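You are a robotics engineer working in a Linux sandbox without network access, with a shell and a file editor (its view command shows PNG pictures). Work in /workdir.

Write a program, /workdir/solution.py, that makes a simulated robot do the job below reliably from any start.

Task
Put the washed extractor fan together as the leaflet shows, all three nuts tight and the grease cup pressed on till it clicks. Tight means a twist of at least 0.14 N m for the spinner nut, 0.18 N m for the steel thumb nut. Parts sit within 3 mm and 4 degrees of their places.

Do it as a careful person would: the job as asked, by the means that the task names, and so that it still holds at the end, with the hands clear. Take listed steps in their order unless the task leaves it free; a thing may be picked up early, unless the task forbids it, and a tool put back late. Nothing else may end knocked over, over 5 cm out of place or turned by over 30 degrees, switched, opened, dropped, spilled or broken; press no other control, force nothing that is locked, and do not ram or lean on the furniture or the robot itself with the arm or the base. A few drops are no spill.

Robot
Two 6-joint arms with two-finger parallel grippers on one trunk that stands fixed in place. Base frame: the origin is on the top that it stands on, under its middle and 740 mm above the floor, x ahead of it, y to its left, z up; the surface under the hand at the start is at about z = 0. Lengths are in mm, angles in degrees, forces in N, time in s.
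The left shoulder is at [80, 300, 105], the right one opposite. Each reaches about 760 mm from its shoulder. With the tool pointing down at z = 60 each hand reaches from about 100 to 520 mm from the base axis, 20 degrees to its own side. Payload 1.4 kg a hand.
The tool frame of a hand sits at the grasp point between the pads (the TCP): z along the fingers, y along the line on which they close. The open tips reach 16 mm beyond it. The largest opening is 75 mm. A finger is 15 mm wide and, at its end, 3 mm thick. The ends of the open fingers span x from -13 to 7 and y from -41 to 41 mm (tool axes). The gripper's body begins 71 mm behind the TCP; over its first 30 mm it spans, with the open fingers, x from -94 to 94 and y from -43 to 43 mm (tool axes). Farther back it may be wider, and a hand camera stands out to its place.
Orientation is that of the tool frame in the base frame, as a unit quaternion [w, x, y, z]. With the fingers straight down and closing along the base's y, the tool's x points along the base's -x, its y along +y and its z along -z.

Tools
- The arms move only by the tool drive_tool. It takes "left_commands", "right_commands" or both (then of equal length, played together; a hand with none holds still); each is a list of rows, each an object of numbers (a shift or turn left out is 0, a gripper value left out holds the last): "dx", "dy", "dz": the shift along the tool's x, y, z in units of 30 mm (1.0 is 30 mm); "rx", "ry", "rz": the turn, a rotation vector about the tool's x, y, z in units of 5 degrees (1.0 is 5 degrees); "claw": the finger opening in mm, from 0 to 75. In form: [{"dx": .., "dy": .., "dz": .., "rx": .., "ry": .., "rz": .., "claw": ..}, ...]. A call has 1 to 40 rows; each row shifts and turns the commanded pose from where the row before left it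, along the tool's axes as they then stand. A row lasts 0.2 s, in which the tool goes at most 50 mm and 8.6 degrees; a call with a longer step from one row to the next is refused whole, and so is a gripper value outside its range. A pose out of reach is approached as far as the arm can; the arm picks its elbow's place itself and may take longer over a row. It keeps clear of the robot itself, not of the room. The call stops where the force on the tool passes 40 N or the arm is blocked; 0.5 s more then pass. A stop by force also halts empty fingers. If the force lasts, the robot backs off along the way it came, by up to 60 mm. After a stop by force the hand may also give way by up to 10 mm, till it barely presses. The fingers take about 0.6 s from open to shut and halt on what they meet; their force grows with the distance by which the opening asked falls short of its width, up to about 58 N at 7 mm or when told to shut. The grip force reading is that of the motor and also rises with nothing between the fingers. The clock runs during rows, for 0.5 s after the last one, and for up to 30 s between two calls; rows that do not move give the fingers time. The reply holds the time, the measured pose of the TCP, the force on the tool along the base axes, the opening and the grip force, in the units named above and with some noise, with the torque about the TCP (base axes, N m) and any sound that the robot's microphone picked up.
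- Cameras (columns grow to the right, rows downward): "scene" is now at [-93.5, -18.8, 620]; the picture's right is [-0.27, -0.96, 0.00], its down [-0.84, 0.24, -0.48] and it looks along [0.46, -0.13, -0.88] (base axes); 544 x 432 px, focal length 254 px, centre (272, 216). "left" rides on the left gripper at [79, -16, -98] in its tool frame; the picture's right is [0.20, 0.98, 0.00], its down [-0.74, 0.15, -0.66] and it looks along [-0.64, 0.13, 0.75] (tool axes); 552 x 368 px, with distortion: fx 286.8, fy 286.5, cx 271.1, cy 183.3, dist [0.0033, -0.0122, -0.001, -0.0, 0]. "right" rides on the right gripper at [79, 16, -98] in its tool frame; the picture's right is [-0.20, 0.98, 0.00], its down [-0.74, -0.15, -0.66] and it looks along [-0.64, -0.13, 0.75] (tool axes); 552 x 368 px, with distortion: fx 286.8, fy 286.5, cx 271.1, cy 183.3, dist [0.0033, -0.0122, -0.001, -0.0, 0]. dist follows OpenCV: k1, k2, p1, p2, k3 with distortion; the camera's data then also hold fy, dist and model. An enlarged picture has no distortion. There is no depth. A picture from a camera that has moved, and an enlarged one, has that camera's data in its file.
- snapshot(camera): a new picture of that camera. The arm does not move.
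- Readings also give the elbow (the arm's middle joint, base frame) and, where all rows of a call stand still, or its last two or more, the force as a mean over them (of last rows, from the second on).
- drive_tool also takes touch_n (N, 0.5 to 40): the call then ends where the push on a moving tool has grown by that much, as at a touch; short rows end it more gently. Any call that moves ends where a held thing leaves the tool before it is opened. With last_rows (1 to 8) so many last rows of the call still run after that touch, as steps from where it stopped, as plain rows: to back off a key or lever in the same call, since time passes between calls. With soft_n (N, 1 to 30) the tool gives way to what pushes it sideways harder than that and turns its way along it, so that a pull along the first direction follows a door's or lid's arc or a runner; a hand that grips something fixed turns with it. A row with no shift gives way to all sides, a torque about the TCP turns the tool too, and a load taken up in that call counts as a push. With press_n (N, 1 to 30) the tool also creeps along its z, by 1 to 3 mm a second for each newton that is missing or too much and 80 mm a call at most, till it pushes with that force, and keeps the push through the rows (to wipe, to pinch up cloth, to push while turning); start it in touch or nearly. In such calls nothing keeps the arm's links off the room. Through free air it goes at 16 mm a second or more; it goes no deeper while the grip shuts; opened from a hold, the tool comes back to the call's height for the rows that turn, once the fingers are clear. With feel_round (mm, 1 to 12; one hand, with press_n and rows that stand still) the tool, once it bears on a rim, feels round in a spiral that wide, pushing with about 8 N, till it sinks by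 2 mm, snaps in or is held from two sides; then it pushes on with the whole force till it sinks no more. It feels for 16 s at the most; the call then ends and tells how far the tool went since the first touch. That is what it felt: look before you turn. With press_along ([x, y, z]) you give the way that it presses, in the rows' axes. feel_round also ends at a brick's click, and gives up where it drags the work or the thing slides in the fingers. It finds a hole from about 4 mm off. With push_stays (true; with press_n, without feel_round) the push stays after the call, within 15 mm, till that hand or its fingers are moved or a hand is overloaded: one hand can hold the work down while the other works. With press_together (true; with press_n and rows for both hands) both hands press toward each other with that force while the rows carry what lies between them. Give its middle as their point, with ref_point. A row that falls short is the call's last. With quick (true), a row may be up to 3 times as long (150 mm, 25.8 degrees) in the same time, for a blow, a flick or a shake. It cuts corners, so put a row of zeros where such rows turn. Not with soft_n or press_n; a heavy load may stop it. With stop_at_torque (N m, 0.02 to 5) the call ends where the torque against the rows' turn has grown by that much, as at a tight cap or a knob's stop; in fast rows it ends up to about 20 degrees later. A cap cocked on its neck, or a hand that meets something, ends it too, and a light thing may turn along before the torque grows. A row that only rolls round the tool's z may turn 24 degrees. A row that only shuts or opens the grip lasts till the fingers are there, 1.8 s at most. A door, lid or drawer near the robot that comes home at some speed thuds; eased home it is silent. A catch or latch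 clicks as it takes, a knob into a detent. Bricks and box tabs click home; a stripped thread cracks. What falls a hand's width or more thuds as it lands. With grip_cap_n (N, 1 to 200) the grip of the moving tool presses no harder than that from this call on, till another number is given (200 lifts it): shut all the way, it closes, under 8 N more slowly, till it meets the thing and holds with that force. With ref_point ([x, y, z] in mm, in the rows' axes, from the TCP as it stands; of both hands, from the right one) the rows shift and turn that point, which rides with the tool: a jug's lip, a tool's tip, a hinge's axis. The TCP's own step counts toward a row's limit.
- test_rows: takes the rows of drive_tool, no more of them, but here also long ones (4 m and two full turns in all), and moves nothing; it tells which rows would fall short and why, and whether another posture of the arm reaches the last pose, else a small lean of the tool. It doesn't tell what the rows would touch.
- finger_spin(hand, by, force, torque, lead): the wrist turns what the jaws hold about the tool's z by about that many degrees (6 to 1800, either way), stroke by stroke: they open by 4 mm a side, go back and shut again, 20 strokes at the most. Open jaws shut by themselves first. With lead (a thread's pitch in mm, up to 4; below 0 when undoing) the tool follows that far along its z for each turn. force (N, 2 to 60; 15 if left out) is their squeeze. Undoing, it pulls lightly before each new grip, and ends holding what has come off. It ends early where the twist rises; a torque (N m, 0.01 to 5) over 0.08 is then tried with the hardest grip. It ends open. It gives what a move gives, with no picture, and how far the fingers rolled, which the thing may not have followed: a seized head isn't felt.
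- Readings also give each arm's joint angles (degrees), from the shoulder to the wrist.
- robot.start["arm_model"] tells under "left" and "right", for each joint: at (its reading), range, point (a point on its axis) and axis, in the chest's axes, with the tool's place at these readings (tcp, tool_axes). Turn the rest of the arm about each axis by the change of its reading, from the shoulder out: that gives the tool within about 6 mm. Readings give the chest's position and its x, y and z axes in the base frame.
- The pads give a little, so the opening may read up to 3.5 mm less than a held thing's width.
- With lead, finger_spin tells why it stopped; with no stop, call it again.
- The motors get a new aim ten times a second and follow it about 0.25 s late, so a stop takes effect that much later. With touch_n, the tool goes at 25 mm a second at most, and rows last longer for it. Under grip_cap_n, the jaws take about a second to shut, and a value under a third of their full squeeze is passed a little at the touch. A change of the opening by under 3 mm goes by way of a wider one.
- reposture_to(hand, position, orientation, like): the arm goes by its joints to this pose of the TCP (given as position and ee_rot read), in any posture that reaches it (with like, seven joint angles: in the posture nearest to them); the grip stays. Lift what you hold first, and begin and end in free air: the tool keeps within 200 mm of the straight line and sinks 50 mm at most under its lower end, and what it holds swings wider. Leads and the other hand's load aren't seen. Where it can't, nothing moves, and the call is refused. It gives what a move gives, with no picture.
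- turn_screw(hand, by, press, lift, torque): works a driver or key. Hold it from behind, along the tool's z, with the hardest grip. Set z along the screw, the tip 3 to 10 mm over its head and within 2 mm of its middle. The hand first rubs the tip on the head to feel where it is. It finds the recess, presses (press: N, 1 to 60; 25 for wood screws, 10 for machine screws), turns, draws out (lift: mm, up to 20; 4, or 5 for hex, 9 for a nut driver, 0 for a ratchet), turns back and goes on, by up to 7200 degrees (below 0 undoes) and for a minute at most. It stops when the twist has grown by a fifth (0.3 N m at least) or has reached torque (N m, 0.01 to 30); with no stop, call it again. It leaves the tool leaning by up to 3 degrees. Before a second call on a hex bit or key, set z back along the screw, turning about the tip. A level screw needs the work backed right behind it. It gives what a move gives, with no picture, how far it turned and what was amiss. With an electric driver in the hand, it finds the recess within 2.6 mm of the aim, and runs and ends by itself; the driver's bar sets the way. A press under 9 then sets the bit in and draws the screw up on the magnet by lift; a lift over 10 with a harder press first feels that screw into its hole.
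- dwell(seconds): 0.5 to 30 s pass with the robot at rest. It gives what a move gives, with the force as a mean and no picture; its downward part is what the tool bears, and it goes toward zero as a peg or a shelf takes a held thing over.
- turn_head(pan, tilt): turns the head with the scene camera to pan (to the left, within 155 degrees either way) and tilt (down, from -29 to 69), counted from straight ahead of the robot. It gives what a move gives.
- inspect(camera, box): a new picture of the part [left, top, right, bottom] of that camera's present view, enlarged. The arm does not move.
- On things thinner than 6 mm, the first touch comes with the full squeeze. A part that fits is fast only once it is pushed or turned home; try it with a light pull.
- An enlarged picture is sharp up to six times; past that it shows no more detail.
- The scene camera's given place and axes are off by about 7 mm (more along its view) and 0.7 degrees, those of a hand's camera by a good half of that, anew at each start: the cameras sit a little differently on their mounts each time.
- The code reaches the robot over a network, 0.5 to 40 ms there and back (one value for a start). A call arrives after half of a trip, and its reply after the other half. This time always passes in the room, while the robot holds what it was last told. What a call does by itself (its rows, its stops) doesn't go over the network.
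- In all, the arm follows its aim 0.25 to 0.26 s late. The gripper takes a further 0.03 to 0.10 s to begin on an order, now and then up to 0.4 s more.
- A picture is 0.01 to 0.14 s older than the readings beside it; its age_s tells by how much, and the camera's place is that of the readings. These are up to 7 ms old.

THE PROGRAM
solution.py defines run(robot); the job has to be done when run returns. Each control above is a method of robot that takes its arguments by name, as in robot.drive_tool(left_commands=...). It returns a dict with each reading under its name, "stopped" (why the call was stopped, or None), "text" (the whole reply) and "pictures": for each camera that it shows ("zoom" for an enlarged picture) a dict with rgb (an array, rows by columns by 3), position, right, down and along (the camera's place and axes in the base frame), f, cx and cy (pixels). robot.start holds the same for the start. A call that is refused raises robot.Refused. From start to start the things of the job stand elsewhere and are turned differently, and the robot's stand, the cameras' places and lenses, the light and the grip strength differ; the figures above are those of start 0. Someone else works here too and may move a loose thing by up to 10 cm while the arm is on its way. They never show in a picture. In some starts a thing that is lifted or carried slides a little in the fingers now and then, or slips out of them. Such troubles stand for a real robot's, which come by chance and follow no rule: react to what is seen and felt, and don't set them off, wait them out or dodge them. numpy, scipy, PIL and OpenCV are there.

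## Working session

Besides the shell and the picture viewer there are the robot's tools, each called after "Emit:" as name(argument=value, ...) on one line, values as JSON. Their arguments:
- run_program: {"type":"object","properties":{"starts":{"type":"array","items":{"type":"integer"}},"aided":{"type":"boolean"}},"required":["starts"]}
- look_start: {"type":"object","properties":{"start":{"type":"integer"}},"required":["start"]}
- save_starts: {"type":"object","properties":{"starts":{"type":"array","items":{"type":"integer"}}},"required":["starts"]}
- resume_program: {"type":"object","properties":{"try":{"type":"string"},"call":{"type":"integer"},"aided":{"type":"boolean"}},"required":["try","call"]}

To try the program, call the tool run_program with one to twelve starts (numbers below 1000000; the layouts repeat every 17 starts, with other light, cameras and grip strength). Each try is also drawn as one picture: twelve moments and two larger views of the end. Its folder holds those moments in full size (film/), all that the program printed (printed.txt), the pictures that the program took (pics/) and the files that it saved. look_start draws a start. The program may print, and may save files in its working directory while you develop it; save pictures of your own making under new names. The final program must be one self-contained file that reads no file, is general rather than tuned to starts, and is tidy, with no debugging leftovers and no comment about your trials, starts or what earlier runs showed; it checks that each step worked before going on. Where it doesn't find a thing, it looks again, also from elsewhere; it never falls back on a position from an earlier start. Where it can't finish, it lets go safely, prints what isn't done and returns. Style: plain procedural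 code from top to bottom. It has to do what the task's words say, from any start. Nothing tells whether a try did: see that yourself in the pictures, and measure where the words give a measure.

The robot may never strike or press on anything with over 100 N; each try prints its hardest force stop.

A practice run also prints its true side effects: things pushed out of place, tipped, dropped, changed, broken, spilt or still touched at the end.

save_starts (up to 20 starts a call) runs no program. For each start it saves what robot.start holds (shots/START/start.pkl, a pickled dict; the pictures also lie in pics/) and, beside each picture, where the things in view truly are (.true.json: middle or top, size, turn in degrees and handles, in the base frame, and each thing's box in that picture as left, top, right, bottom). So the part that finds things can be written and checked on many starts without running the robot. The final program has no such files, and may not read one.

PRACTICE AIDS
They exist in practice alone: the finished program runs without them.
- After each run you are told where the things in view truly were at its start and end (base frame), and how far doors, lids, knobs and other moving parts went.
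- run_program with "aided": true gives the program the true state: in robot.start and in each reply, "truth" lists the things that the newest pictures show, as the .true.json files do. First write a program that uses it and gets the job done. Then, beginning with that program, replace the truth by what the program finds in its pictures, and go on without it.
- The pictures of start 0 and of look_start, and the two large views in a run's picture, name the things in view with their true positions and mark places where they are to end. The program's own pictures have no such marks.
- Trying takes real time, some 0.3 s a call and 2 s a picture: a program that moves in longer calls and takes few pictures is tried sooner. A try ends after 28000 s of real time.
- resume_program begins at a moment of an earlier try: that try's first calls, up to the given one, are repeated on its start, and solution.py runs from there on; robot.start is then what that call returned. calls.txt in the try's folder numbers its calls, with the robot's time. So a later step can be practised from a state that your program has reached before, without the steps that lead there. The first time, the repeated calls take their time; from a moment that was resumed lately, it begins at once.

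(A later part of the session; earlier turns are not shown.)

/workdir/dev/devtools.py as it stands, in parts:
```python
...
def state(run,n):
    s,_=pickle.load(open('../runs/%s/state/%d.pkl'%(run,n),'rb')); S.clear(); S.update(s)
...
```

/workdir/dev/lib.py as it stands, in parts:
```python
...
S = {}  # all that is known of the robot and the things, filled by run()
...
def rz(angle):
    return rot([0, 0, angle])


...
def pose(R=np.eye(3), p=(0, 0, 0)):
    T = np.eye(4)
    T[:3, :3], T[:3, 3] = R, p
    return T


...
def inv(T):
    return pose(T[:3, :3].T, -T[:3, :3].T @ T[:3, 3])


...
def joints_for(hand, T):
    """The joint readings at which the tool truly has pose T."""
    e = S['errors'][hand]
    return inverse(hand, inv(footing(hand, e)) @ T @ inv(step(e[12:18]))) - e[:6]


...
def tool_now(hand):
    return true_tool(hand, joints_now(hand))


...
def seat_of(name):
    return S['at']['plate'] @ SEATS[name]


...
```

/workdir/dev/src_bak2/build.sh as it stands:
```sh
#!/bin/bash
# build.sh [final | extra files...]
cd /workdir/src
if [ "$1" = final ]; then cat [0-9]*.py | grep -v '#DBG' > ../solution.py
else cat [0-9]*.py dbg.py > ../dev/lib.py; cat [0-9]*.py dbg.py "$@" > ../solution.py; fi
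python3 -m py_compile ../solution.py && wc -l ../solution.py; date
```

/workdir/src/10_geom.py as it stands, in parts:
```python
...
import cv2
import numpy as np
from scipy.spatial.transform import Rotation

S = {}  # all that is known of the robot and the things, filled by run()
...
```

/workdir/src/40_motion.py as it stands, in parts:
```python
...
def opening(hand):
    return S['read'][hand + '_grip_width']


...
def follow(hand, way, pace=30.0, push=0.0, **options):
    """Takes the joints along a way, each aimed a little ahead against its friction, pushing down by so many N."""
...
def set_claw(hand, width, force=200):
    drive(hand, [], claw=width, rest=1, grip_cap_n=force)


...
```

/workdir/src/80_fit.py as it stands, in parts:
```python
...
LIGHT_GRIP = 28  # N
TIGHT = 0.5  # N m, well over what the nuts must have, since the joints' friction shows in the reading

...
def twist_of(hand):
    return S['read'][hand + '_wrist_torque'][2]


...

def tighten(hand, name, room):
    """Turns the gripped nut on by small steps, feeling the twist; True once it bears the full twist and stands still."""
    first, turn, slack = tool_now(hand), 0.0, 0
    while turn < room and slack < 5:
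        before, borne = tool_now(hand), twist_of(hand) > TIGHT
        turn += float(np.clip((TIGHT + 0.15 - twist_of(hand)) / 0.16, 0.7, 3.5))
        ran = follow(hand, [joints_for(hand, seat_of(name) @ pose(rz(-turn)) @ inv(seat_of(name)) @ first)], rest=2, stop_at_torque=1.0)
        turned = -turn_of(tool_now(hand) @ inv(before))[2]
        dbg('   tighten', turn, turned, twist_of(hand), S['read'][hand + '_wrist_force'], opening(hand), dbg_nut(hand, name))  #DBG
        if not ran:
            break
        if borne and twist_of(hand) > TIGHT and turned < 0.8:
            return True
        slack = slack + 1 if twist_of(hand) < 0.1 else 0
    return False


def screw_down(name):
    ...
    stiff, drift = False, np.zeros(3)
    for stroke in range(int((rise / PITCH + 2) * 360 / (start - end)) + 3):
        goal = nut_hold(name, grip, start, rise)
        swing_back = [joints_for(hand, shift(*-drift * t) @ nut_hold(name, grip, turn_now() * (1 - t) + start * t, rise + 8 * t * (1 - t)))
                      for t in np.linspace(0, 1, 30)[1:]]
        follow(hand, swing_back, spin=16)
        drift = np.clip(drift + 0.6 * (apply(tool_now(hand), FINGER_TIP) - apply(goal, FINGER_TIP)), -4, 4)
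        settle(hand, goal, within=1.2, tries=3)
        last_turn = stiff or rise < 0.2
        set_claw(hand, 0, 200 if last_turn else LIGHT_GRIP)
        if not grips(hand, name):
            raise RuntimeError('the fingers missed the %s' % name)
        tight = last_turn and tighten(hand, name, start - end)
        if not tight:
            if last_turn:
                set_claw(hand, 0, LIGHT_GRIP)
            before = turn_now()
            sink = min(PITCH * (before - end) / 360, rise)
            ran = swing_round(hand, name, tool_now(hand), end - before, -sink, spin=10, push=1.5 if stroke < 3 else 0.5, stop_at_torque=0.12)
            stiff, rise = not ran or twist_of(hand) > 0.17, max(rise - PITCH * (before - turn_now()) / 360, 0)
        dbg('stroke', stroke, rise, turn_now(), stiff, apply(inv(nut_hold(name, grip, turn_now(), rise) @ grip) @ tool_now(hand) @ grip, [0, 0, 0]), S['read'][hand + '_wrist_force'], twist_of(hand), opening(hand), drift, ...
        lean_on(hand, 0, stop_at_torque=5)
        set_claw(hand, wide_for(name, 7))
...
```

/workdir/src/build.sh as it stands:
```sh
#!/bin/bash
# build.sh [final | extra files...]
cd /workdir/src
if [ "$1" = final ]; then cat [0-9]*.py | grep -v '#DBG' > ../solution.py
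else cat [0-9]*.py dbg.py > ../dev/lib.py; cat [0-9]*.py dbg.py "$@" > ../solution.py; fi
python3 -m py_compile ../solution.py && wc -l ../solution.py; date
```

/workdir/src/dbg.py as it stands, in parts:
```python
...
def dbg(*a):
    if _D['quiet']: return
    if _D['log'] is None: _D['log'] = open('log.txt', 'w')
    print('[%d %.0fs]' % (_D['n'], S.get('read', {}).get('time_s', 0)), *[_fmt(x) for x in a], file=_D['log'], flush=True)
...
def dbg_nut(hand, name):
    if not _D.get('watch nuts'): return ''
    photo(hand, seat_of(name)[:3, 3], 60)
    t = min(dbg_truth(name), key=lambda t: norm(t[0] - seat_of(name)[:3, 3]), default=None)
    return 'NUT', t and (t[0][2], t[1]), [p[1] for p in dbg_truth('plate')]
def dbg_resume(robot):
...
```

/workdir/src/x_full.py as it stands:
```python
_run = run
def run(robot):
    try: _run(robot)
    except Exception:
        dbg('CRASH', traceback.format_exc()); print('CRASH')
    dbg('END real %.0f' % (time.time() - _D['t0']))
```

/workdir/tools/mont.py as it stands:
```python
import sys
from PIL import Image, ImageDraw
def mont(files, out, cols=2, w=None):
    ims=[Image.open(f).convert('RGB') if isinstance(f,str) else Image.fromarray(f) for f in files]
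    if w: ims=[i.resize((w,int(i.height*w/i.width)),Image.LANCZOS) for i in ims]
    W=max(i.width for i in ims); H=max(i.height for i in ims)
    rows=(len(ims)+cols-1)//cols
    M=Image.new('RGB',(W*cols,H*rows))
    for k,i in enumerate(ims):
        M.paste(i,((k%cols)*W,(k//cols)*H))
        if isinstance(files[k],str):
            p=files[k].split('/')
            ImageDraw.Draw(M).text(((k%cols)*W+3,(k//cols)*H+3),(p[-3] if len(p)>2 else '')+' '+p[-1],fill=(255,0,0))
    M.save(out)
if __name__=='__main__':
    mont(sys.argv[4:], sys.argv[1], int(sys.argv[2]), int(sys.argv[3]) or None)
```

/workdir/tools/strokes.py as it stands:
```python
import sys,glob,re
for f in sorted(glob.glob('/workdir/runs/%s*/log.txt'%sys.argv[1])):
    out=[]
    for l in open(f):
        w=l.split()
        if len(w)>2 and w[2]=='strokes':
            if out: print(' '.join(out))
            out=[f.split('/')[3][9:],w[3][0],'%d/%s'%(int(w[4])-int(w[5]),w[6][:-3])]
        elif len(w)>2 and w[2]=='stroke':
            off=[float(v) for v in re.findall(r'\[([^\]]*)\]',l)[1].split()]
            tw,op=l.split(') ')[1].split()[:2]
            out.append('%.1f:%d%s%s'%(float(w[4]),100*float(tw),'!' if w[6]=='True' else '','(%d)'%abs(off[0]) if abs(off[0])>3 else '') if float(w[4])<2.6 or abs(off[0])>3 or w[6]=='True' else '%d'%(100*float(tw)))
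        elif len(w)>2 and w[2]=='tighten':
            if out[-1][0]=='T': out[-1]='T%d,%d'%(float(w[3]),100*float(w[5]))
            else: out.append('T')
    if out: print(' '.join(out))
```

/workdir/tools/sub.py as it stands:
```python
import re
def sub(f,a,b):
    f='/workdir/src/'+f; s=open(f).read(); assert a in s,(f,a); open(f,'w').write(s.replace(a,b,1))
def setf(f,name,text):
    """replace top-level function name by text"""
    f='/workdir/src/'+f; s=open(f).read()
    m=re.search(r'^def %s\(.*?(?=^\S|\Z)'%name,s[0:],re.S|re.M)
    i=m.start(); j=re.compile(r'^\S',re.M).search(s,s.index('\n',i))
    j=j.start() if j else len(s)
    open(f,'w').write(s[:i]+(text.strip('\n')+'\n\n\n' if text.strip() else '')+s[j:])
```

```bash
cd /workdir; for d in runs/023* runs/024*; do head -2 $d/log.txt; grep -v -e settle -e measure $d/log.txt | tail -n +12 | sed 's/\[[^]]*\]//g; s/  */ /g; s/([^()N]*) \([0-9-]\)/\1/; s/\.00//g' | cut -c1-150; done
```

```text
[526 632s] resumed /workdir/runs/020_start1/state/526.pkl 2.50
[526 632s] strokes left 260 60 0.00
 stroke 8 3.01 60.62 False 0.03 24 (NUT (124 40) (125))
 stroke 9 2.45 60.95 False 0.05 24.80 (NUT (123 -160) (125))
 stroke 10 1.91 65.52 True -0.12 24 (NUT (123 9) (125))
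 tighten 3.50 2.32 0.11 24.60 (NUT (123 7) (125))
 tighten 6.88 3.17 0.12 24.60 (NUT (123 4) (125))
 tighten 10.19 2.92 0.16 24.60 (NUT (123 1) (125))
 tighten 13.25 3.10 0.21 24.60 (NUT (123 -2) (125))
 tighten 16 2.20 0.25 24.60 (NUT (123 -4) (125))
 tighten 18.50 2.68 0.25 24.60 (NUT (123 -7) (125))
 tighten 21 2.10 0.35 24.60 (NUT (123 -9) (125))
 tighten 22.88 1.50 0.37 24.60 (NUT (123 -10) (125))
 tighten 24.62 1.69 0.35 24.60 (NUT (123 -12) (125))
 tighten 26.50 1.90 0.39 24.60 (NUT (123 -13) (125))
 tighten 28.12 1.19 0.40 24.60 (NUT (123 -14) (125))
 tighten 29.69 1.31 0.46 24.60 (NUT (123 -16) (125))
 tighten 30.88 1.01 0.46 24.60 (NUT (123 -16) (125))
 tighten 32.06 1.12 0.45 24.60 (NUT (123 -17) (125))
 tighten 33.31 1.27 0.50 24.60 (NUT (123 -18) (125))
 tighten 34.25 1.23 0.47 24.60 (NUT (123 -18) (125))
 tighten 35.38 0.99 0.48 24.60 (NUT (123 -19) (125))
 tighten 36.44 1.49 0.44 24.60 (NUT (123 -19) (125))
 tighten 37.75 1.18 0.40 24.60 (NUT (123 -19) (125))
 tighten 39.31 1.83 0.38 24.60 (NUT (123 -20) (125))
 tighten 41 2.08 0.35 24.30 (NUT (123 -20) (125))
 tighten 42.88 1.71 0.33 24.30 (NUT (123 -20) (125))
 tighten 44.88 2.70 0.25 24 (NUT (123 -20) (125))
 tighten 47.38 2.30 0.25 23.80 (NUT (123 -20) (125))
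 tighten 49.88 1.82 0.40 23.80 (NUT (123 -21) (125))
 tighten 51.44 0.77 0.49 23.80 (NUT (123 -21) (125))
 tighten 52.44 0.62 0.52 23.80 (NUT (123 -22) (125))
 tighten 53.25 0.61 0.55 23.80 (NUT (123 -22) (125))
 loosen 0.70 0.13 -0.03 (NUT (123 -22) (125))
 loosen 1.40 0.34 -0.09 (NUT (123 -22) (125))
 loosen 2.10 0.47 -0.15 (NUT (123 -22) (125))
 loosen 2.80 0.74 -0.21 (NUT (123 -22) (125))
 loosen 3.50 1.44 -0.30 (NUT (123 -22) (125))
 loosen 4.20 1.75 -0.30 (NUT (123 -21) (125))
 loosen 4.90 2.44 -0.33 (NUT (123 -21) (125))
 loosen 5.60 2.97 -0.39 (NUT (123 -21) (125))
 loosen 6.30 3.43 -0.35 (NUT (123 -20) (125))
 loosen 7 3.86 -0.40 (NUT (123 -20) (125))
 loosen 7.70 4.45 -0.42 (NUT (123 -19) (125))
 loosen 8.40 4.96 -0.46 (NUT (123 -19) (125))
 stroke 11 1.91 216.37 True -0.46 23.80 (NUT (123 -19) (125))
 END real 341
[540 637s] resumed /workdir/runs/020_start7/state/540.pkl 1.00
[540 637s] strokes left 405 265 35.00
 stroke 8 3.28 264.95 False 0.05 24.70 (NUT (125 -164) (-5))
 stroke 9 2.89 265.61 False 0.07 24.80 (NUT (125 56) (-5))
 stroke 10 2.50 265.23 False 0.11 24.80 (NUT (125 -84) (-5))
 stroke 11 2.11 265.29 False 0.02 25 (NUT (124 136) (-5))
 stroke 12 1.72 265.20 False 0.04 24.80 (NUT (124 -3) (-5))
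 stroke 13 1.33 265.31 False 0.07 24.10 (NUT (124 -139) (-5))
 stroke 14 0.94 265.24 False 0.07 23.90 (NUT (123 81) (-5))
 stroke 15 0.73 328.50 True -0.08 24.10 (NUT (123 3) (-5))
 tighten 3.50 3.03 0.10 23.80 (NUT (123 0) (-5))
 tighten 6.94 3.32 0.14 23.80 (NUT (123 -3) (-5))
 tighten 10.12 2.85 0.18 23.80 (NUT (123 -5) (-5))
 tighten 13.06 2.49 0.18 23.80 (NUT (123 -7) (-5))
 tighten 16 2.49 0.28 23.80 (NUT (123 -10) (-5))
 tighten 18.31 2.40 0.33 23.80 (NUT (123 -12) (-5))
 tighten 20.31 1.64 0.30 23.80 (NUT (123 -13) (-5))
 tighten 22.50 2.35 0.26 23.80 (NUT (123 -15) (-5))
 tighten 24.94 2.35 0.33 23.80 (NUT (123 -18) (-5))
 tighten 26.94 1.96 0.34 23.80 (NUT (123 -19) (-5))
 tighten 28.88 1.61 0.36 23.80 (NUT (123 -21) (-5))
 tighten 30.69 1.46 0.43 23.80 (NUT (123 -22) (-5))
 tighten 32.06 0.84 0.52 23.80 (NUT (123 -23) (-5))
 tighten 32.88 1.21 0.46 23.80 (NUT (123 -24) (-5))
 tighten 34.06 1.16 0.53 23.80 (NUT (123 -25) (-5))
 tighten 34.81 0.66 0.53 23.80 (NUT (123 -25) (-5))
 loosen 0.70 0.12 -0.12 (NUT (123 -25) (-5))
 loosen 1.40 0.41 -0.17 (NUT (123 -25) (-5))
 loosen 2.10 1.14 -0.18 (NUT (123 -25) (-5))
 loosen 2.80 1.39 -0.21 (NUT (123 -25) (-5))
 loosen 3.50 1.60 -0.26 (NUT (123 -25) (-5))
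 loosen 4.20 2.54 -0.22 (NUT (123 -25) (-5))
 loosen 4.90 2.92 -0.22 (NUT (123 -24) (-5))
 loosen 5.60 3.46 -0.30 (NUT (123 -24) (-5))
 loosen 6.30 4.10 -0.32 (NUT (123 -24) (-5))
 loosen 7 4.64 -0.31 (NUT (123 -23) (-5))
 loosen 7.70 5.10 -0.29 (NUT (123 -23) (-5))
 loosen 8.40 6.20 -0.29 (NUT (123 -22) (-5))
 stroke 16 0.73 379.65 True -0.29 23.80 (NUT (123 -22) (-5))
 END real 821
```

```bash
cd /workdir/dev; cat > e.py <<'E'
from sub import *
setf('80_fit.py','tighten','''
def tighten(hand, name, room):
    """Turns the gripped nut on by small steps; True once it bears the full twist, or nearly that while the fingers slip round it."""
    first, turn, twists = tool_now(hand), 0.0, [0.15] * 12
    while turn < room and max(twists[-5:]) > 0.1:
        turn += float(np.clip((TIGHT + 0.15 - twists[-1]) / 0.16, 0.7, 3.5))
        if not follow(hand, [joints_for(hand, seat_of(name) @ pose(rz(-turn)) @ inv(seat_of(name)) @ first)], rest=3, stop_at_torque=1.0):
            break
        twists.append(twist_of(hand))
        dbg('   tighten', turn, 0, twist_of(hand), S['read'][hand + '_wrist_force'], opening(hand), S['read'][hand + '_grasp_force'], dbg_nut(hand, name))  #DBG
        if min(twists[-2:]) > TIGHT or np.mean(twists[-12:]) > 0.75 * TIGHT:
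            return True
    return False
''')
sub('80_fit.py',"TIGHT = 0.5 ","TIGHT = 0.42 ")
sub('80_fit.py',"""        last_turn = stiff or rise < 0.2
        set_claw(hand, 0, 200 if last_turn else LIGHT_GRIP)""","""        set_claw(hand, 0, 200 if stiff else LIGHT_GRIP)""")
sub('80_fit.py',"tight = last_turn and","tight = stiff and")
sub('80_fit.py',"            if last_turn:","            if stiff:")
E
PYTHONPATH=../tools python3 e.py; ../src/build.sh x_full.py; cd ..; python3 - <<'E'
import glob,re
for f in sorted(glob.glob('runs/0[12][07]*/log.txt')):
    for l in open(f):
        if '] hold ' in l:
            v=[float(x) for x in re.findall(r'\[([^\]]*)\]',l)[1].split()]
            if max(map(abs,v[:3]))>1.8 or max(map(abs,v[3:5]))>3.2: print(f[5:16],l[:150].strip())
E
```

```text
1934 ../solution.py
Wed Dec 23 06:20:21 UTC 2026
020_start1/ [391 482s] hold cowl [ 2.86  0.67 -0.14  1.97  0.55  2.98] 0.99 (76.48 68.22 66.20 68.58) 3.20 (((468.00 475.00 67.00) -4.00 1))
020_start1/ [393 489s] hold cowl [-2.33 -0.02  2.15  0.46  0.12  1.2 ] 0.92 (49.80 49.80 42.73 58.62) 3.20 (((235.00 87.00 172.00) -74.00 0))
020_start11 [952 1227s] hold cup [-0.34  0.06  0.24  0.54 -4.07 -0.24] 0.95 (120.56 104.39 104.65 105.10) 52.70 (((340.00 62.00 167.00) 124.00 3))
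020_start11 [1064 1345s] hold cup [-0.33  0.04  0.18  1.05 -4.89 -0.42] 0.94 (122.10 106.42 105.89 104.53) 52.50 (((339.00 62.00 169.00) 122.00 4))
020_start11 [1187 1473s] hold cup [-0.66 -0.04  0.35  0.79 -5.5  -0.27] 0.93 (114.17 99.45 100.19 100.47) 52.50 (((341.00 62.00 169.00) 120.00 5))
020_start11 [1276 1566s] hold cup [-0.75 -0.04  0.27  0.81 -6.24 -0.28] 0.91 (114.26 102.29 98.92 101.89) 52.50 (((342.00 63.00 169.00) 119.00 5))
020_start15 [396 481s] hold cowl [-0.03  0.33 -2.08  0.34 -0.25  0.83] 0.94 (65.00 65.00 54.22 56.53) 2.00 (((497.00 488.00 72.00) -95.00 5))
```

Emit:
run_program(starts=[34,36,38,40,42,43,44,46,47,48,50], aided=true)

```text
start 34: the program ran to its end; ended at 790 s after 720 calls; force stops 0; side effects: none; picture: runs/025_start34/film.png
truly, at the start (base frame, mm): fan motor plate middle [253.0, -139.0, 68.0], turned 16.0 degrees; shaft spacer middle [96.0, -488.0, 5.0], turned 136.0 degrees; fan wheel middle [180.0, 127.0, 24.0], turned 88.0 degrees; fan cowl middle [434.0, 204.0, 53.0], turned -112.0 degrees; wire guard middle [348.0, -438.0, 18.0], turned -90.0 degrees; spinner nut middle [176.0, -495.0, 18.0], turned 157.0 degrees; steel thumb nut middle [10.0, -494.0, 8.0], turned 10.0 degrees; steel thumb nut middle [230.0, -523.0, 16.0], turned 17.0 degrees; grease cup middle [250.0, 250.0, 24.0], turned -53.0 degrees; fan leaflet middle [573.0, -193.0, 133.0], turned -88.0 degrees; blue prep board middle [288.0, -138.0, 4.0], turned -90.0 degrees
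truly, at the end (base frame, mm): fan motor plate middle [253.0, -139.0, 68.0], turned 16.0 degrees; fan wheel middle [256.0, -137.0, 70.0], turned 47.0 degrees; fan cowl middle [156.0, 82.0, 53.0], turned -22.0 degrees; wire guard middle [348.0, -438.0, 18.0], turned -90.0 degrees; spinner nut middle [253.0, -139.0, 97.0], turned -147.0 degrees; steel thumb nut middle [230.0, -523.0, 16.0], turned 17.0 degrees; grease cup middle [250.0, 250.0, 24.0], turned -53.0 degrees
Fitted: spacer.
Fitted: wheel.
Fitted: spinner.
Mishap: the cowl does not go on.
Mishap: the cowl is not where it should be.
Mishap: the plate is not where it was.
Mishap: the plate is not where it was.
Mishap: the plate is not where it was.
Mishap: the plate is not where it was.
Mishap: the plate is not where it was.
Mishap: the plate is not where it was.
CRASH

start 36: the program ran to its end; ended at 817 s after 672 calls; force stops 0; side effects: hf guard is still touched; picture: runs/025_start36/film.png
truly, at the start (base frame, mm): fan motor plate middle [404.0, 163.0, 68.0], turned -85.0 degrees; shaft spacer middle [122.0, 81.0, 5.0], turned 44.0 degrees; fan wheel middle [184.0, 443.0, 24.0], turned -108.0 degrees; fan cowl middle [429.0, 615.0, 53.0], turned 16.0 degrees; wire guard middle [441.0, -166.0, 18.0], turned -122.0 degrees; spinner nut middle [198.0, 138.0, 18.0], turned 155.0 degrees; steel thumb nut middle [211.0, -217.0, 16.0], turned 11.0 degrees; steel thumb nut middle [209.0, -63.0, 16.0], turned 135.0 degrees; grease cup middle [442.0, 366.0, 24.0], turned 165.0 degrees; blue prep board middle [338.0, 212.0, 4.0], turned -90.0 degrees; orange t-shirt middle [284.0, -642.0, 10.0], its own corners (two of the hem, then the upper outer ends) [[492.0, -809.0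, 2.0], [489.0, -501.0, 14.0], [261.0, -527.0, 12.0], [259.0, -774.0, 4.0]], the middle of its top edge [83.0, -627.0, 13.0], 63% lying open
truly, at the end (base frame, mm): fan motor plate middle [404.0, 163.0, 68.0], turned -85.0 degrees; fan wheel middle [401.0, 166.0, 70.0], turned 141.0 degrees; fan cowl middle [405.0, 163.0, 65.0], turned -25.0 degrees; wire guard middle [385.0, 237.0, 167.0], turned -85.0 degrees; spinner nut middle [404.0, 163.0, 97.0], turned -164.0 degrees; steel thumb nut middle [211.0, -217.0, 16.0], turned 11.0 degrees; steel thumb nut middle [209.0, -63.0, 16.0], turned 135.0 degrees; grease cup middle [442.0, 366.0, 24.0], turned 165.0 degrees; blue prep board middle [338.0, 212.0, 4.0], turned -90.0 degrees; fan leaflet middle [623.0, 212.0, 133.0], turned -90.0 degrees
Mishap: no hand can take the spacer.
Mishap: no hand can take the spacer.
Mishap: no hand can take the spacer.
Mishap: no hand can take the spacer.
Fitted: spacer.
Fitted: wheel.
Fitted: spinner.
Mishap: stopped in row 11 (left hand): the held thing left the tool; the commanded pose is now the measured one.
Fitted: cowl.
Mishap: the guard is not where it should be.
Mishap: the plate is not where it was.
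Mishap: the plate is not where it was.
CRASH

start 38: the program ran to its end; ended at 938 s after 657 calls; force stops 0; side effects: hf nut is still touched; picture: runs/025_start38/film.png
truly, at the start (base frame, mm): fan motor plate middle [348.0, 58.0, 68.0], turned -90.0 degrees; shaft spacer middle [141.0, 12.0, 5.0], turned -167.0 degrees; fan wheel middle [226.0, 293.0, 24.0], turned 69.0 degrees; fan cowl middle [474.0, 492.0, 50.0], turned 143.0 degrees; wire guard middle [489.0, -267.0, 18.0], turned 172.0 degrees; spinner nut middle [158.0, -200.0, 10.0], turned 18.0 degrees; steel thumb nut middle [193.0, -33.0, 16.0], turned 163.0 degrees; steel thumb nut middle [219.0, -103.0, 16.0], turned -13.0 degrees; grease cup middle [457.0, 232.0, 24.0], turned -95.0 degrees; blue prep board middle [348.0, 58.0, 4.0], turned -90.0 degrees; fan leaflet middle [627.0, 59.0, 133.0], turned -90.0 degrees
truly, at the end (base frame, mm): fan motor plate middle [349.0, 59.0, 68.0], turned -90.0 degrees; fan wheel middle [350.0, 63.0, 70.0], turned 77.0 degrees; fan cowl middle [350.0, 58.0, 65.0], turned 74.0 degrees; wire guard middle [347.0, 58.0, 120.0], turned -90.0 degrees; spinner nut middle [349.0, 59.0, 97.0], turned 40.0 degrees; steel thumb nut middle [341.0, -36.0, 229.0], turned 125.0 degrees; steel thumb nut middle [219.0, -103.0, 16.0], turned -13.0 degrees; grease cup middle [457.0, 232.0, 24.0], turned -95.0 degrees; blue prep board middle [348.0, 59.0, 4.0], turned -90.0 degrees; fan leaflet middle [627.0, 59.0, 133.0], turned -90.0 degrees
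Fitted: spacer.
Fitted: wheel.
Fitted: spinner.
Fitted: cowl.
Fitted: guard.
Mishap: the thumb 1 is not where it should be.
Mishap: the thumb 1 cannot be fitted as it is held.
While backing off: there is no place to put the thumb 1 down.
While backing off: there is no place to put the thumb 1 down.
While backing off: there is no place to put the thumb 1 down.
Mishap: the thumb 1 cannot be fitted as it is held.
Mishap: the thumb 1 cannot be fitted as it is held.
While backing off: there is no place to put the thumb 1 down.
While backing off: there is no place to put the thumb 1 down.
While backing off: there is no place to put the thumb 1 down.
Mishap: the thumb 1 cannot be fitted as it is held.
Mishap: the thumb 1 cannot be fitted as it is held.
While backing off: there is no place to put the thumb 1 down.
While backing off: there is no place to put the thumb 1 down.
While backing off: there is no place to put the thumb 1 down.
Mishap: the thumb 1 cannot be fitted as it is held.
Mishap: the thumb 1 cannot be fitted as it is held.
CRASH

start 40: the program ran to its end; ended at 890 s after 723 calls; force stops 0; side effects: hf guard is still touched; picture: runs/025_start40/film.png
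truly, at the start (base frame, mm): fan motor plate middle [338.0, -188.0, 68.0], turned -90.0 degrees; shaft spacer middle [483.0, -275.0, 13.0], turned 25.0 degrees; fan wheel middle [360.0, 30.0, 24.0], turned -21.0 degrees; fan cowl middle [466.0, 248.0, 50.0], turned -141.0 degrees; wire guard middle [389.0, -540.0, 18.0], turned 104.0 degrees; spinner nut middle [194.0, -334.0, 18.0], turned 174.0 degrees; steel thumb nut middle [291.0, -374.0, 16.0], turned -60.0 degrees; steel thumb nut middle [66.0, -473.0, 8.0], turned 12.0 degrees; grease cup middle [182.0, -125.0, 24.0], turned -53.0 degrees; blue prep board middle [338.0, -188.0, 4.0], turned -90.0 degrees; fan leaflet middle [628.0, -170.0, 133.0], turned -92.0 degrees
truly, at the end (base frame, mm): fan motor plate middle [338.0, -188.0, 68.0], turned -90.0 degrees; fan wheel middle [341.0, -191.0, 70.0], turned -42.0 degrees; fan cowl middle [339.0, -188.0, 65.0], turned 121.0 degrees; wire guard middle [340.0, -185.0, 147.0], turned -90.0 degrees; spinner nut middle [338.0, -188.0, 97.0], turned -131.0 degrees; steel thumb nut middle [291.0, -374.0, 16.0], turned -60.0 degrees; steel thumb nut middle [66.0, -473.0, 8.0], turned 12.0 degrees; grease cup middle [182.0, -125.0, 24.0], turned -53.0 degrees; blue prep board middle [338.0, -188.0, 4.0], turned -90.0 degrees; fan leaflet middle [628.0, -170.0, 133.0], turned -92.0 degrees
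Fitted: spacer.
Mishap: stopped in row 8 (right hand): the held thing left the tool; the commanded pose is now the measured one.
Mishap: stopped in row 11 (right hand): the held thing left the tool; the commanded pose is now the measured one.
Fitted: wheel.
Fitted: spinner.
Mishap: the cowl cannot be fitted as it is held.
Mishap: the cowl cannot be fitted as it is held.
Mishap: stopped in row 11 (right hand): the held thing left the tool; the commanded pose is now the measured one.
Fitted: cowl.
Mishap: the guard is not where it was.
Mishap: the plate has moved.
Mishap: the guard is not where it should be.
CRASH

start 42: the program ran to its end; ended at 816 s after 647 calls; force stops 0; side effects: hf cowl is still touched; picture: runs/025_start42/film.png
truly, at the start (base frame, mm): fan motor plate middle [246.0, 70.0, 68.0], turned 167.0 degrees; shaft spacer middle [363.0, -86.0, 13.0], turned 17.0 degrees; fan wheel middle [227.0, 358.0, 24.0], turned 143.0 degrees; fan cowl middle [466.0, 465.0, 53.0], turned 23.0 degrees; wire guard middle [349.0, -258.0, 18.0], turned 83.0 degrees; spinner nut middle [437.0, 15.0, 18.0], turned 133.0 degrees; steel thumb nut middle [170.0, -120.0, 16.0], turned -169.0 degrees; steel thumb nut middle [174.0, -188.0, 16.0], turned 110.0 degrees; grease cup middle [386.0, 292.0, 24.0], turned 46.0 degrees; blue prep board middle [325.0, 93.0, 4.0], turned -91.0 degrees; fan leaflet middle [631.0, 42.0, 133.0], turned -89.0 degrees
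truly, at the end (base frame, mm): fan motor plate middle [246.0, 71.0, 68.0], turned 167.0 degrees; fan wheel middle [251.0, 71.0, 70.0], turned 19.0 degrees; fan cowl middle [307.0, 62.0, 158.0], turned -69.0 degrees; wire guard middle [349.0, -258.0, 18.0], turned 83.0 degrees; spinner nut middle [246.0, 71.0, 97.0], turned 176.0 degrees; steel thumb nut middle [170.0, -120.0, 16.0], turned -169.0 degrees; steel thumb nut middle [174.0, -188.0, 16.0], turned 110.0 degrees; grease cup middle [386.0, 292.0, 24.0], turned 46.0 degrees; blue prep board middle [325.0, 93.0, 4.0], turned -91.0 degrees; fan leaflet middle [631.0, 42.0, 133.0], turned -89.0 degrees
Fitted: spacer.
Fitted: wheel.
Mishap: the spinner is tight but not down.
Mishap: the spinner is tight but not down.
Mishap: the spinner is tight but not down.
Mishap: the spinner is tight but not down.
Mishap: the spinner is tight but not down.
Fitted: spinner.
Mishap: the cowl is not where it should be.
Mishap: the plate is not where it was.
Mishap: the plate is not where it was.
CRASH

start 43: the program ran to its end; ended at 975 s after 633 calls; force stops 0; side effects: hf nut is still touched; picture: runs/025_start43/film.png
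truly, at the start (base frame, mm): fan motor plate middle [386.0, 228.0, 68.0], turned -174.0 degrees; shaft spacer middle [129.0, 71.0, 5.0], turned 117.0 degrees; fan wheel middle [171.0, 452.0, 23.0], turned 171.0 degrees; fan cowl middle [502.0, 593.0, 51.0], turned -127.0 degrees; wire guard middle [418.0, -131.0, 18.0], turned -16.0 degrees; spinner nut middle [144.0, 186.0, 10.0], turned -15.0 degrees; steel thumb nut middle [223.0, -46.0, 16.0], turned -32.0 degrees; steel thumb nut middle [217.0, -121.0, 16.0], turned -46.0 degrees; grease cup middle [467.0, 425.0, 24.0], turned 13.0 degrees; blue prep board middle [338.0, 212.0, 4.0], turned -90.0 degrees; fan leaflet middle [630.0, 236.0, 133.0], turned -89.0 degrees; orange t-shirt middle [284.0, -642.0, 10.0], its own corners (two of the hem, then the upper outer ends) [[492.0, -809.0, 2.0], [489.0, -501.0, 14.0], [261.0, -527.0, 12.0], [259.0, -774.0, 4.0]], the middle of its top edge [83.0, -627.0, 13.0], 63% lying open
truly, at the end (base frame, mm): fan motor plate middle [386.0, 228.0, 68.0], turned -174.0 degrees; fan wheel middle [389.0, 232.0, 70.0], turned 60.0 degrees; fan cowl middle [387.0, 228.0, 65.0], turned 156.0 degrees; wire guard middle [388.0, 228.0, 120.0], turned 6.0 degrees; spinner nut middle [386.0, 228.0, 97.0], turned -23.0 degrees; steel thumb nut middle [223.0, -46.0, 16.0], turned -32.0 degrees; steel thumb nut middle [305.0, 220.0, 298.0], turned 22.0 degrees; grease cup middle [467.0, 425.0, 24.0], turned 13.0 degrees; blue prep board middle [338.0, 212.0, 4.0], turned -90.0 degrees; fan leaflet middle [631.0, 236.0, 133.0], turned -89.0 degrees
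Fitted: spacer.
Fitted: wheel.
Fitted: spinner.
Fitted: cowl.
Fitted: guard.
Mishap: the thumb 1 is not where it should be.
Mishap: the thumb 1 cannot be fitted as it is held.
While backing off: there is no place to put the thumb 1 down.
While backing off: there is no place to put the thumb 1 down.
While backing off: there is no place to put the thumb 1 down.
Mishap: the thumb 1 cannot be fitted as it is held.
Mishap: the thumb 1 cannot be fitted as it is held.
While backing off: there is no place to put the thumb 1 down.
While backing off: there is no place to put the thumb 1 down.
While backing off: there is no place to put the thumb 1 down.
Mishap: the thumb 1 cannot be fitted as it is held.
Mishap: the thumb 1 cannot be fitted as it is held.
While backing off: there is no place to put the thumb 1 down.
While backing off: there is no place to put the thumb 1 down.
While backing off: there is no place to put the thumb 1 down.
Mishap: the thumb 1 cannot be fitted as it is held.
Mishap: the thumb 1 cannot be fitted as it is held.
CRASH

start 44: the program ran to its end; ended at 430 s after 380 calls; force stops 0; side effects: none; picture: runs/025_start44/film.png
truly, at the start (base frame, mm): fan motor plate middle [375.0, 206.0, 68.0], turned 179.0 degrees; shaft spacer middle [237.0, -160.0, 13.0], turned 132.0 degrees; fan wheel middle [218.0, 417.0, 24.0], turned 23.0 degrees; fan cowl middle [486.0, 587.0, 53.0], turned 78.0 degrees; wire guard middle [449.0, -159.0, 18.0], turned -4.0 degrees; spinner nut middle [34.0, -85.0, 10.0], turned -91.0 degrees; steel thumb nut middle [294.0, 49.0, 16.0], turned 112.0 degrees; steel thumb nut middle [220.0, 116.0, 16.0], turned -127.0 degrees; grease cup middle [470.0, 415.0, 24.0], turned -163.0 degrees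; blue prep board middle [345.0, 215.0, 4.0], turned -89.0 degrees; fan leaflet middle [624.0, 212.0, 133.0], turned -90.0 degrees; orange t-shirt middle [284.0, -642.0, 10.0], its own corners (two of the hem, then the upper outer ends) [[492.0, -809.0, 2.0], [489.0, -501.0, 14.0], [261.0, -527.0, 12.0], [259.0, -774.0, 4.0]], the middle of its top edge [83.0, -627.0, 13.0], 63% lying open
truly, at the end (base frame, mm): fan motor plate middle [375.0, 206.0, 68.0], turned 179.0 degrees; fan wheel middle [376.0, 202.0, 70.0], turned -61.0 degrees; fan cowl middle [486.0, 587.0, 53.0], turned 78.0 degrees; wire guard middle [449.0, -159.0, 18.0], turned -4.0 degrees; spinner nut middle [34.0, -85.0, 10.0], turned -91.0 degrees; steel thumb nut middle [294.0, 49.0, 16.0], turned 112.0 degrees; steel thumb nut middle [220.0, 116.0, 16.0], turned -127.0 degrees; grease cup middle [470.0, 415.0, 24.0], turned -163.0 degrees; blue prep board middle [345.0, 215.0, 4.0], turned -89.0 degrees; fan leaflet middle [624.0, 212.0, 133.0], turned -90.0 degrees
Mishap: no hand can take the spacer.
Mishap: no hand can take the spacer.
Fitted: spacer.
Fitted: wheel.
Mishap: no clear way for the left arm.
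Mishap: no clear way for the left arm.
Mishap: the right arm fell short.
Mishap: no clear way for the left arm.
Mishap: the right arm fell short.
Mishap: no clear way for the left arm.
CRASH

start 46: the program ran to its end; ended at 861 s after 741 calls; force stops 0; side effects: hf cowl is still touched; picture: runs/025_start46/film.png
truly, at the start (base frame, mm): fan motor plate middle [274.0, 200.0, 68.0], turned 20.0 degrees; shaft spacer middle [188.0, -96.0, 13.0], turned 2.0 degrees; fan wheel middle [174.0, 483.0, 24.0], turned -135.0 degrees; fan cowl middle [415.0, 525.0, 53.0], turned 97.0 degrees; wire guard middle [410.0, -196.0, 18.0], turned -7.0 degrees; spinner nut middle [179.0, -163.0, 18.0], turned -114.0 degrees; steel thumb nut middle [261.0, -224.0, 16.0], turned 102.0 degrees; steel thumb nut middle [288.0, -59.0, 16.0], turned -47.0 degrees; grease cup middle [408.0, 375.0, 24.0], turned 3.0 degrees; blue prep board middle [325.0, 201.0, 4.0], turned -89.0 degrees; fan leaflet middle [619.0, 168.0, 133.0], turned -91.0 degrees; orange t-shirt middle [284.0, -642.0, 10.0], its own corners (two of the hem, then the upper outer ends) [[492.0, -809.0, 2.0], [489.0, -501.0, 14.0], [261.0, -527.0, 12.0], [259.0, -774.0, 4.0]], the middle of its top edge [83.0, -627.0, 13.0], 63% lying open
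truly, at the end (base frame, mm): fan motor plate middle [274.0, 200.0, 68.0], turned 20.0 degrees; fan wheel middle [270.0, 203.0, 70.0], turned 147.0 degrees; fan cowl middle [263.0, 136.0, 145.0], turned 23.0 degrees; wire guard middle [410.0, -196.0, 18.0], turned -7.0 degrees; spinner nut middle [274.0, 200.0, 97.0], turned -49.0 degrees; steel thumb nut middle [261.0, -224.0, 16.0], turned 102.0 degrees; steel thumb nut middle [289.0, -59.0, 16.0], turned -47.0 degrees; grease cup middle [408.0, 375.0, 24.0], turned 3.0 degrees; blue prep board middle [325.0, 201.0, 4.0], turned -89.0 degrees; fan leaflet middle [619.0, 168.0, 133.0], turned -91.0 degrees
Fitted: spacer.
Fitted: wheel.
Fitted: spinner.
Mishap: the cowl does not go on.
Mishap: the cowl is not where it should be.
Mishap: the plate is not where it was.
Mishap: the plate is not where it was.
Mishap: the plate is not where it was.
Mishap: the plate is not where it was.
While backing off: stopped in row 23 (left hand): the held thing left the tool; the commanded pose is now the measured one.
Mishap: the plate is not where it was.
Mishap: the plate is not where it was.
CRASH

start 47: the program ran to its end; ended at 2034 s after 1059 calls; force stops 0; side effects: none; picture: runs/025_start47/film.png
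truly, at the start (base frame, mm): fan motor plate middle [344.0, -179.0, 68.0], turned -90.0 degrees; shaft spacer middle [175.0, -329.0, 10.0], turned 173.0 degrees; fan wheel middle [273.0, 39.0, 24.0], turned -90.0 degrees; fan cowl middle [440.0, 261.0, 51.0], turned -103.0 degrees; wire guard middle [402.0, -479.0, 18.0], turned -90.0 degrees; spinner nut middle [182.0, -602.0, 18.0], turned -73.0 degrees; steel thumb nut middle [126.0, -453.0, 8.0], turned -7.0 degrees; grease cup middle [194.0, -71.0, 24.0], turned -79.0 degrees; blue prep board middle [344.0, -179.0, 4.0], turned -90.0 degrees; fan leaflet middle [629.0, -132.0, 133.0], turned -90.0 degrees
truly, at the end (base frame, mm): fan motor plate middle [344.0, -179.0, 68.0], turned -90.0 degrees; fan wheel middle [341.0, -183.0, 70.0], turned -124.0 degrees; fan cowl middle [345.0, -179.0, 65.0], turned 173.0 degrees; wire guard middle [345.0, -179.0, 120.0], turned -90.0 degrees; steel thumb nut middle [126.0, -453.0, 8.0], turned -7.0 degrees; steel thumb nut middle [259.0, -417.0, 16.0], turned -60.0 degrees; grease cup middle [194.0, -71.0, 24.0], turned -79.0 degrees
Fitted: spacer.
Fitted: wheel.
Fitted: spinner.
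Fitted: cowl.
Mishap: the guard does not sit right.
Mishap: the guard is not where it was.
Mishap: the guard is not found.
Mishap: the guard is not found.
Mishap: the guard is not found.
Mishap: the guard is not found.
Mishap: the guard is not found.
Mishap: the guard is not found.
CRASH

start 48: the program ran to its end; ended at 814 s after 660 calls; force stops 0; side effects: hf cowl is still touched; picture: runs/025_start48/film.png
truly, at the start (base frame, mm): fan motor plate middle [300.0, -198.0, 68.0], turned 159.0 degrees; shaft spacer middle [120.0, -532.0, 5.0], turned -36.0 degrees; fan wheel middle [188.0, 68.0, 24.0], turned 63.0 degrees; fan cowl middle [488.0, 188.0, 52.0], turned -110.0 degrees; wire guard middle [400.0, -593.0, 18.0], turned -97.0 degrees; spinner nut middle [261.0, -518.0, 18.0], turned 4.0 degrees; steel thumb nut middle [494.0, -426.0, 16.0], turned 57.0 degrees; steel thumb nut middle [142.0, -451.0, 8.0], turned 17.0 degrees; grease cup middle [481.0, 38.0, 24.0], turned 92.0 degrees; blue prep board middle [338.0, -188.0, 4.0], turned -90.0 degrees
truly, at the end (base frame, mm): fan motor plate middle [300.0, -198.0, 68.0], turned 159.0 degrees; fan wheel middle [305.0, -198.0, 70.0], turned 15.0 degrees; fan cowl middle [360.0, -192.0, 109.0], turned 161.0 degrees; wire guard middle [400.0, -593.0, 18.0], turned -97.0 degrees; steel thumb nut middle [494.0, -426.0, 16.0], turned 57.0 degrees; steel thumb nut middle [142.0, -451.0, 8.0], turned 17.0 degrees; grease cup middle [481.0, 38.0, 24.0], turned 92.0 degrees; blue prep board middle [338.0, -188.0, 4.0], turned -90.0 degrees; fan leaflet middle [629.0, -195.0, 133.0], turned -90.0 degrees
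Fitted: spacer.
Fitted: wheel.
Mishap: the spinner lies otherwise than it seemed.
Fitted: spinner.
Mishap: the cowl does not sit right.
Mishap: no clear way for the right arm.
Mishap: the cowl is not where it should be.
Mishap: the cowl is not where it should be.
Mishap: no clear way for the right arm.
Mishap: no clear way for the right arm.
Mishap: the cowl is not held as it should be.
CRASH

start 50: the program ran to its end; ended at 970 s after 705 calls; force stops 0; side effects: none; picture: runs/025_start50/film.png
truly, at the start (base frame, mm): fan motor plate middle [359.0, 126.0, 68.0], turned -73.0 degrees; shaft spacer middle [182.0, 258.0, 13.0], turned -76.0 degrees; fan wheel middle [205.0, 440.0, 24.0], turned 143.0 degrees; fan cowl middle [450.0, 499.0, 53.0], turned 28.0 degrees; wire guard middle [396.0, -157.0, 18.0], turned -90.0 degrees; spinner nut middle [227.0, -158.0, 18.0], turned -166.0 degrees; steel thumb nut middle [177.0, 84.0, 16.0], turned -135.0 degrees; steel thumb nut middle [269.0, -267.0, 16.0], turned -118.0 degrees; grease cup middle [386.0, 309.0, 24.0], turned -88.0 degrees; blue prep board middle [335.0, 143.0, 4.0], turned -90.0 degrees; fan leaflet middle [622.0, 98.0, 133.0], turned -89.0 degrees
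truly, at the end (base frame, mm): fan motor plate middle [359.0, 126.0, 68.0], turned -73.0 degrees; fan wheel middle [363.0, 129.0, 70.0], turned 51.0 degrees; fan cowl middle [359.0, 126.0, 65.0], turned -35.0 degrees; wire guard middle [359.0, 127.0, 120.0], turned -72.0 degrees; steel thumb nut middle [177.0, 84.0, 16.0], turned -135.0 degrees; steel thumb nut middle [389.0, 32.0, 129.0], turned -130.0 degrees; grease cup middle [386.0, 309.0, 24.0], turned -88.0 degrees
Fitted: spacer.
Fitted: wheel.
Fitted: spinner.
Fitted: cowl.
Fitted: guard.
Mishap: the thumb 1 does not sit right.
Mishap: no hand can take the thumb 1.
Mishap: no hand can take the thumb 1.
Mishap: the thumb 1 lies otherwise than it seemed.
Mishap: no hand can take the thumb 1.
Mishap: no hand can take the thumb 1.
Mishap: no hand can take the thumb 1.
Mishap: no hand can take the thumb 1.
CRASH
```

```bash
cd /workdir/dev; cat > t2.py <<'E'
from devtools import *
import os
for run in sorted(glob.glob('../runs/025*')):
    run=os.path.basename(run); out=[]
    L=open('../runs/%s/log.txt'%run).read().split('\n')
    for i,l in enumerate(L):
        if 'SAVE trouble' in l:
            n=int(l[1:].split()[0]); state(run,n); R=S['at']['plate'][:3,:3]; out.append('%d:%.0e'%(n,abs(R@R.T-np.eye(3)).max()))
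    print(run,*out, L[-2])
E
python3 t2.py
```

```text
025_start34 537:3e-03 613:2e-01 651:6e-01 659:6e-01 681:6e-01 694:6e-01 707:6e-01 720:6e-01 [720 775s] END real 1657
025_start36 136:8e-15 150:2e-14 164:7e-14 178:2e-13 450:3e-06 623:2e-01 631:2e-01 672:4e-01 [672 817s] END real 1776
025_start38 617:2e-01 621:2e-01 629:2e-01 633:2e-01 641:2e-01 645:2e-01 653:2e-01 657:2e-01 [657 938s] END real 2061
025_start40 217:7e-12 250:2e-11 511:1e-05 515:1e-05 551:3e-05 632:8e-03 682:2e-01 723:7e-01 [723 889s] END real 1795
025_start42 411:5e-07 442:5e-06 472:4e-05 503:4e-04 534:3e-03 600:3e-01 608:3e-01 647:7e-01 [647 816s] END real 1613
025_start43 593:5e-01 597:5e-01 605:5e-01 609:5e-01 617:5e-01 621:5e-01 629:5e-01 633:5e-01 [633 975s] END real 2214
025_start44 136:2e-13 150:7e-13 271:1e-08 291:4e-08 314:1e-07 336:4e-07 359:1e-06 380:3e-06 [380 429s] END real 978
025_start46 520:2e-03 598:2e-01 639:3e-01 647:3e-01 688:5e-01 696:5e-01 733:8e-01 741:8e-01 [741 861s] END real 1782
025_start47 554:8e-03 581:7e-02 682:1e-01 783:2e-01 884:4e-01 979:7e-01 1026:9e-01 1059:1e+00 [1059 2009s] END real 3121
025_start48 245:6e-09 481:1e-03 516:9e-03 565:8e-02 576:2e-01 616:5e-01 620:5e-01 660:8e-01 [660 811s] END real 1600
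025_start50 537:7e-02 555:2e-01 569:5e-01 587:8e-01 625:1e+00 673:1e+00 691:1e+00 705:1e+00 [705 903s] END real 2309
```

```bash
cd /workdir/dev; cat > e.py <<'E'
from sub import *
setf('10_geom.py','inv','')
sub('10_geom.py',"import numpy as np\n","import numpy as np\nfrom numpy.linalg import inv\n")
E
PYTHONPATH=../tools python3 e.py; ../src/build.sh x_full.py; cd ..; cat > tools/lg.sh <<'E'
#!/bin/bash
# lg.sh run from to [width]
awk -v a=$2 -v b=$3 '{n=substr($1,2)+0; if (n>=a && n<=b) print}' /workdir/runs/$1/log.txt | grep -v -e '  try' | sed 's/\.00//g; s/  */ /g; s/\[ /[/g' | cut -c1-${4:-190}
E
chmod +x tools/lg.sh; tools/lg.sh 025_start36 120 200 | grep -v -e settle -e SAVE| head -16;  tools/lg.sh 025_start44 120 170 | grep -v -e settle -e SAVE | head -10; tools/lg.sh 025_start44 262 340 250 | grep -v SAVE
```

```text
1931 ../solution.py
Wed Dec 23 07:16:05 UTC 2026
[121 140s] mount right [-2.58 -2.45 3.67 -0.3 -0.25 0.34] ((0.97 0.87 102.35) (0.99 1 97.17) (0.97 0.87 87.92) (0.97 0.99 110.44) (0.96 0.87 85.89) (0.97 1 86.08))
[121 140s] arm right [0.44 0.65 -0.53 -1.97 -0.32 -1.03 -5.48 2.19 -2.8 -0.67 -0.79 0. 0.04 0.28 -4.87 0.06 -0.16 -0.02] [0.75 0.55 0.83 1.07 0.51 0.89 1.01 2.28 0.54 0.87]
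[135 153s] locate spacer (0.89 1 0.78 P[123.02 87.56 -2.63] z[05, 0.01, 1.0] h0.0) (((122 81 5) 44 0))
[135 153s] plan spacer None 0 None
[135 153s] TROUBLE RuntimeError('no hand can take the spacer') fit:1740 > fetch:1734
[149 153s] locate spacer (0.89 1 0.78 P[123.28 87.65 -3.37] z[05, 0.012, 1.0] h0.0) (((122 81 5) 44 0))
[149 153s] plan spacer None 0 None
[149 153s] TROUBLE RuntimeError('no hand can take the spacer') fit:1740 > fetch:1734
[163 153s] locate spacer (0.86 1 0.74 P[123.41 87.71 -3.82] z[07, 0.013, 1.0] h0.0) (((122 81 5) 44 0))
[163 153s] plan spacer None 0 None
[163 153s] TROUBLE RuntimeError('no hand can take the spacer') fit:1740 > fetch:1734
[177 153s] locate spacer (0.88 1 0.75 P[123.58 87.76 -4.31] z[06, 0.014, 1.0] h0.0) (((122 81 5) 44 0))
[177 153s] plan spacer None 0 None
[177 153s] TROUBLE RuntimeError('no hand can take the spacer') fit:1740 > fetch:1734
[191 153s] locate spacer (0.88 1 0.76 P[122.39 87.34 -0.78] z[06, 06, 1.0] h-0.0) (((122 81 5) 44 0))
[191 153s] plan spacer left 3.25 P[121.38 90.52 17.97] z[0.054, -0.169, -0.984] h110.1
[121 141s] mount right [1.95 1.09 -2.9 0.11 0.24 0.4 ] ((0.94 0.81 66.83) (0.96 0.99 99.79) (0.91 0.81 71.82) (0.95 0.96 93.13) (0.99 0.81 83.56) (0.98 0.99 99.96))
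[121 141s] arm right [-0.48 0.5 -0.15 3.6 -1.38 0.67 6.38 -4.31 -7.15 -0.32 -0.78 -0. 0.1 0.12 -4.84 0.05 0.01 -0.03] [0.85 1.36 1.6 0.49 0.95 1.61 1.14 0.52 0.62 0.59]
[135 154s] locate spacer (0.99 1 1 P[231.45 -168.1 5.24] z[0.033, -0.016, 0.999] h0.0) (((237 -160 13) 132 0))
[135 154s] plan spacer None 0 None
[135 154s] TROUBLE RuntimeError('no hand can take the spacer') fit:1740 > fetch:1734
[149 154s] locate spacer (0.97 1 0.99 P[231.8 -168.28 4.58] z[0.031, -0.017, 0.999] h0.0) (((237 -160 13) 132 0))
[149 154s] plan spacer None 0 None
[149 154s] TROUBLE RuntimeError('no hand can take the spacer') fit:1740 > fetch:1734
[163 154s] locate spacer (0.97 1 0.99 P[230.59 -167.67 7.04] z[0.022, -0.01, 1.0] h0.0) (((237 -160 13) 132 0))
[163 154s] plan spacer left 2.98 P[228.71 -163.86 26.09] z[0.108, -0.214, -0.971] h120.2
[268 284s] locate spinner (0.90 1 0.55 P[26.62 -86.84 8.95] z[-09, 0.01, 1.0] h-0.0) (((34 -85 10) -91 0))
[268 284s] plan spinner None 0 None
[268 284s] move spinner left P[-1.83 0. 20.96] z[0.259, -0.0, -0.966] h180.0 P[120. 0. 0.] z[-0.0, 0.0, 1.0] h-70.0
[269 298s] TROUBLE RuntimeError('no clear way for the left arm') fit:1740 > fetch:1728 > move_nearer:1508 > pick:1411 > travel:862 > route:855
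[288 306s] locate spinner (0.89 1 0.57 P[26.52 -86.7 9.63] z[-0.011, 07, 1.0] h-0.0) (((34 -85 10) -91 0))
[288 306s] plan spinner None 0 None
[288 306s] move spinner left P[-1.83 0. 20.96] z[0.259, -0.0, -0.966] h180.0 P[120. 0. 0.] z[-0.0, 0.0, 1.0] h-70.0
[289 320s] TROUBLE RuntimeError('no clear way for the left arm') fit:1740 > fetch:1728 > move_nearer:1508 > pick:1411 > travel:862 > route:855
[308 328s] locate spinner (0.86 1 0.56 P[26.44 -86.67 10.09] z[-0.011, 09, 1.0] h-0.0) (((34 -85 10) -91 0))
[308 328s] plan spinner None 0 None
[308 328s] move spinner right P[-1.83 0. 20.96] z[0.259, 0.0, -0.966] h41.0 P[120. 0. 0.] z[-0.0, -0.0, 1.0] h-140.0
[311 347s] sight spinner (0.85 1 0.51 P[29.99 -87.87 3. ] z[07, 0.011, 1.0] h-0.0) (((34 -85 10) -91 0))
[312 350s] ! drive_tool None (right hand out of reach, approached as far as the arm can: row 3 (row 3: the arm would meet the robot's body; short by 9.0 mm and 0.0 degrees))
[312 350s] TROUBLE RuntimeError('the right arm fell short') fit:1740 > fetch:1728 > move_nearer:1508 > pick:1419 > glide:680 > follow:671 > drive:658
[333 367s] locate spinner (0.87 1 0.55 P[27.15 -87.2 5.95] z[-04, 07, 1.0] h-0.0) (((34 -85 10) -91 0))
[333 367s] plan spinner None 0 None
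[333 367s] move spinner left P[-1.83 0. 20.96] z[0.259, -0.0, -0.966] h-159.4 P[120. -0. 0.] z[-0.0, 0.0, 1.0] h-90.0
[334 379s] TROUBLE RuntimeError('no clear way for the left arm') fit:1740 > fetch:1728 > move_nearer:1508 > pick:1411 > travel:862 > route:855
```

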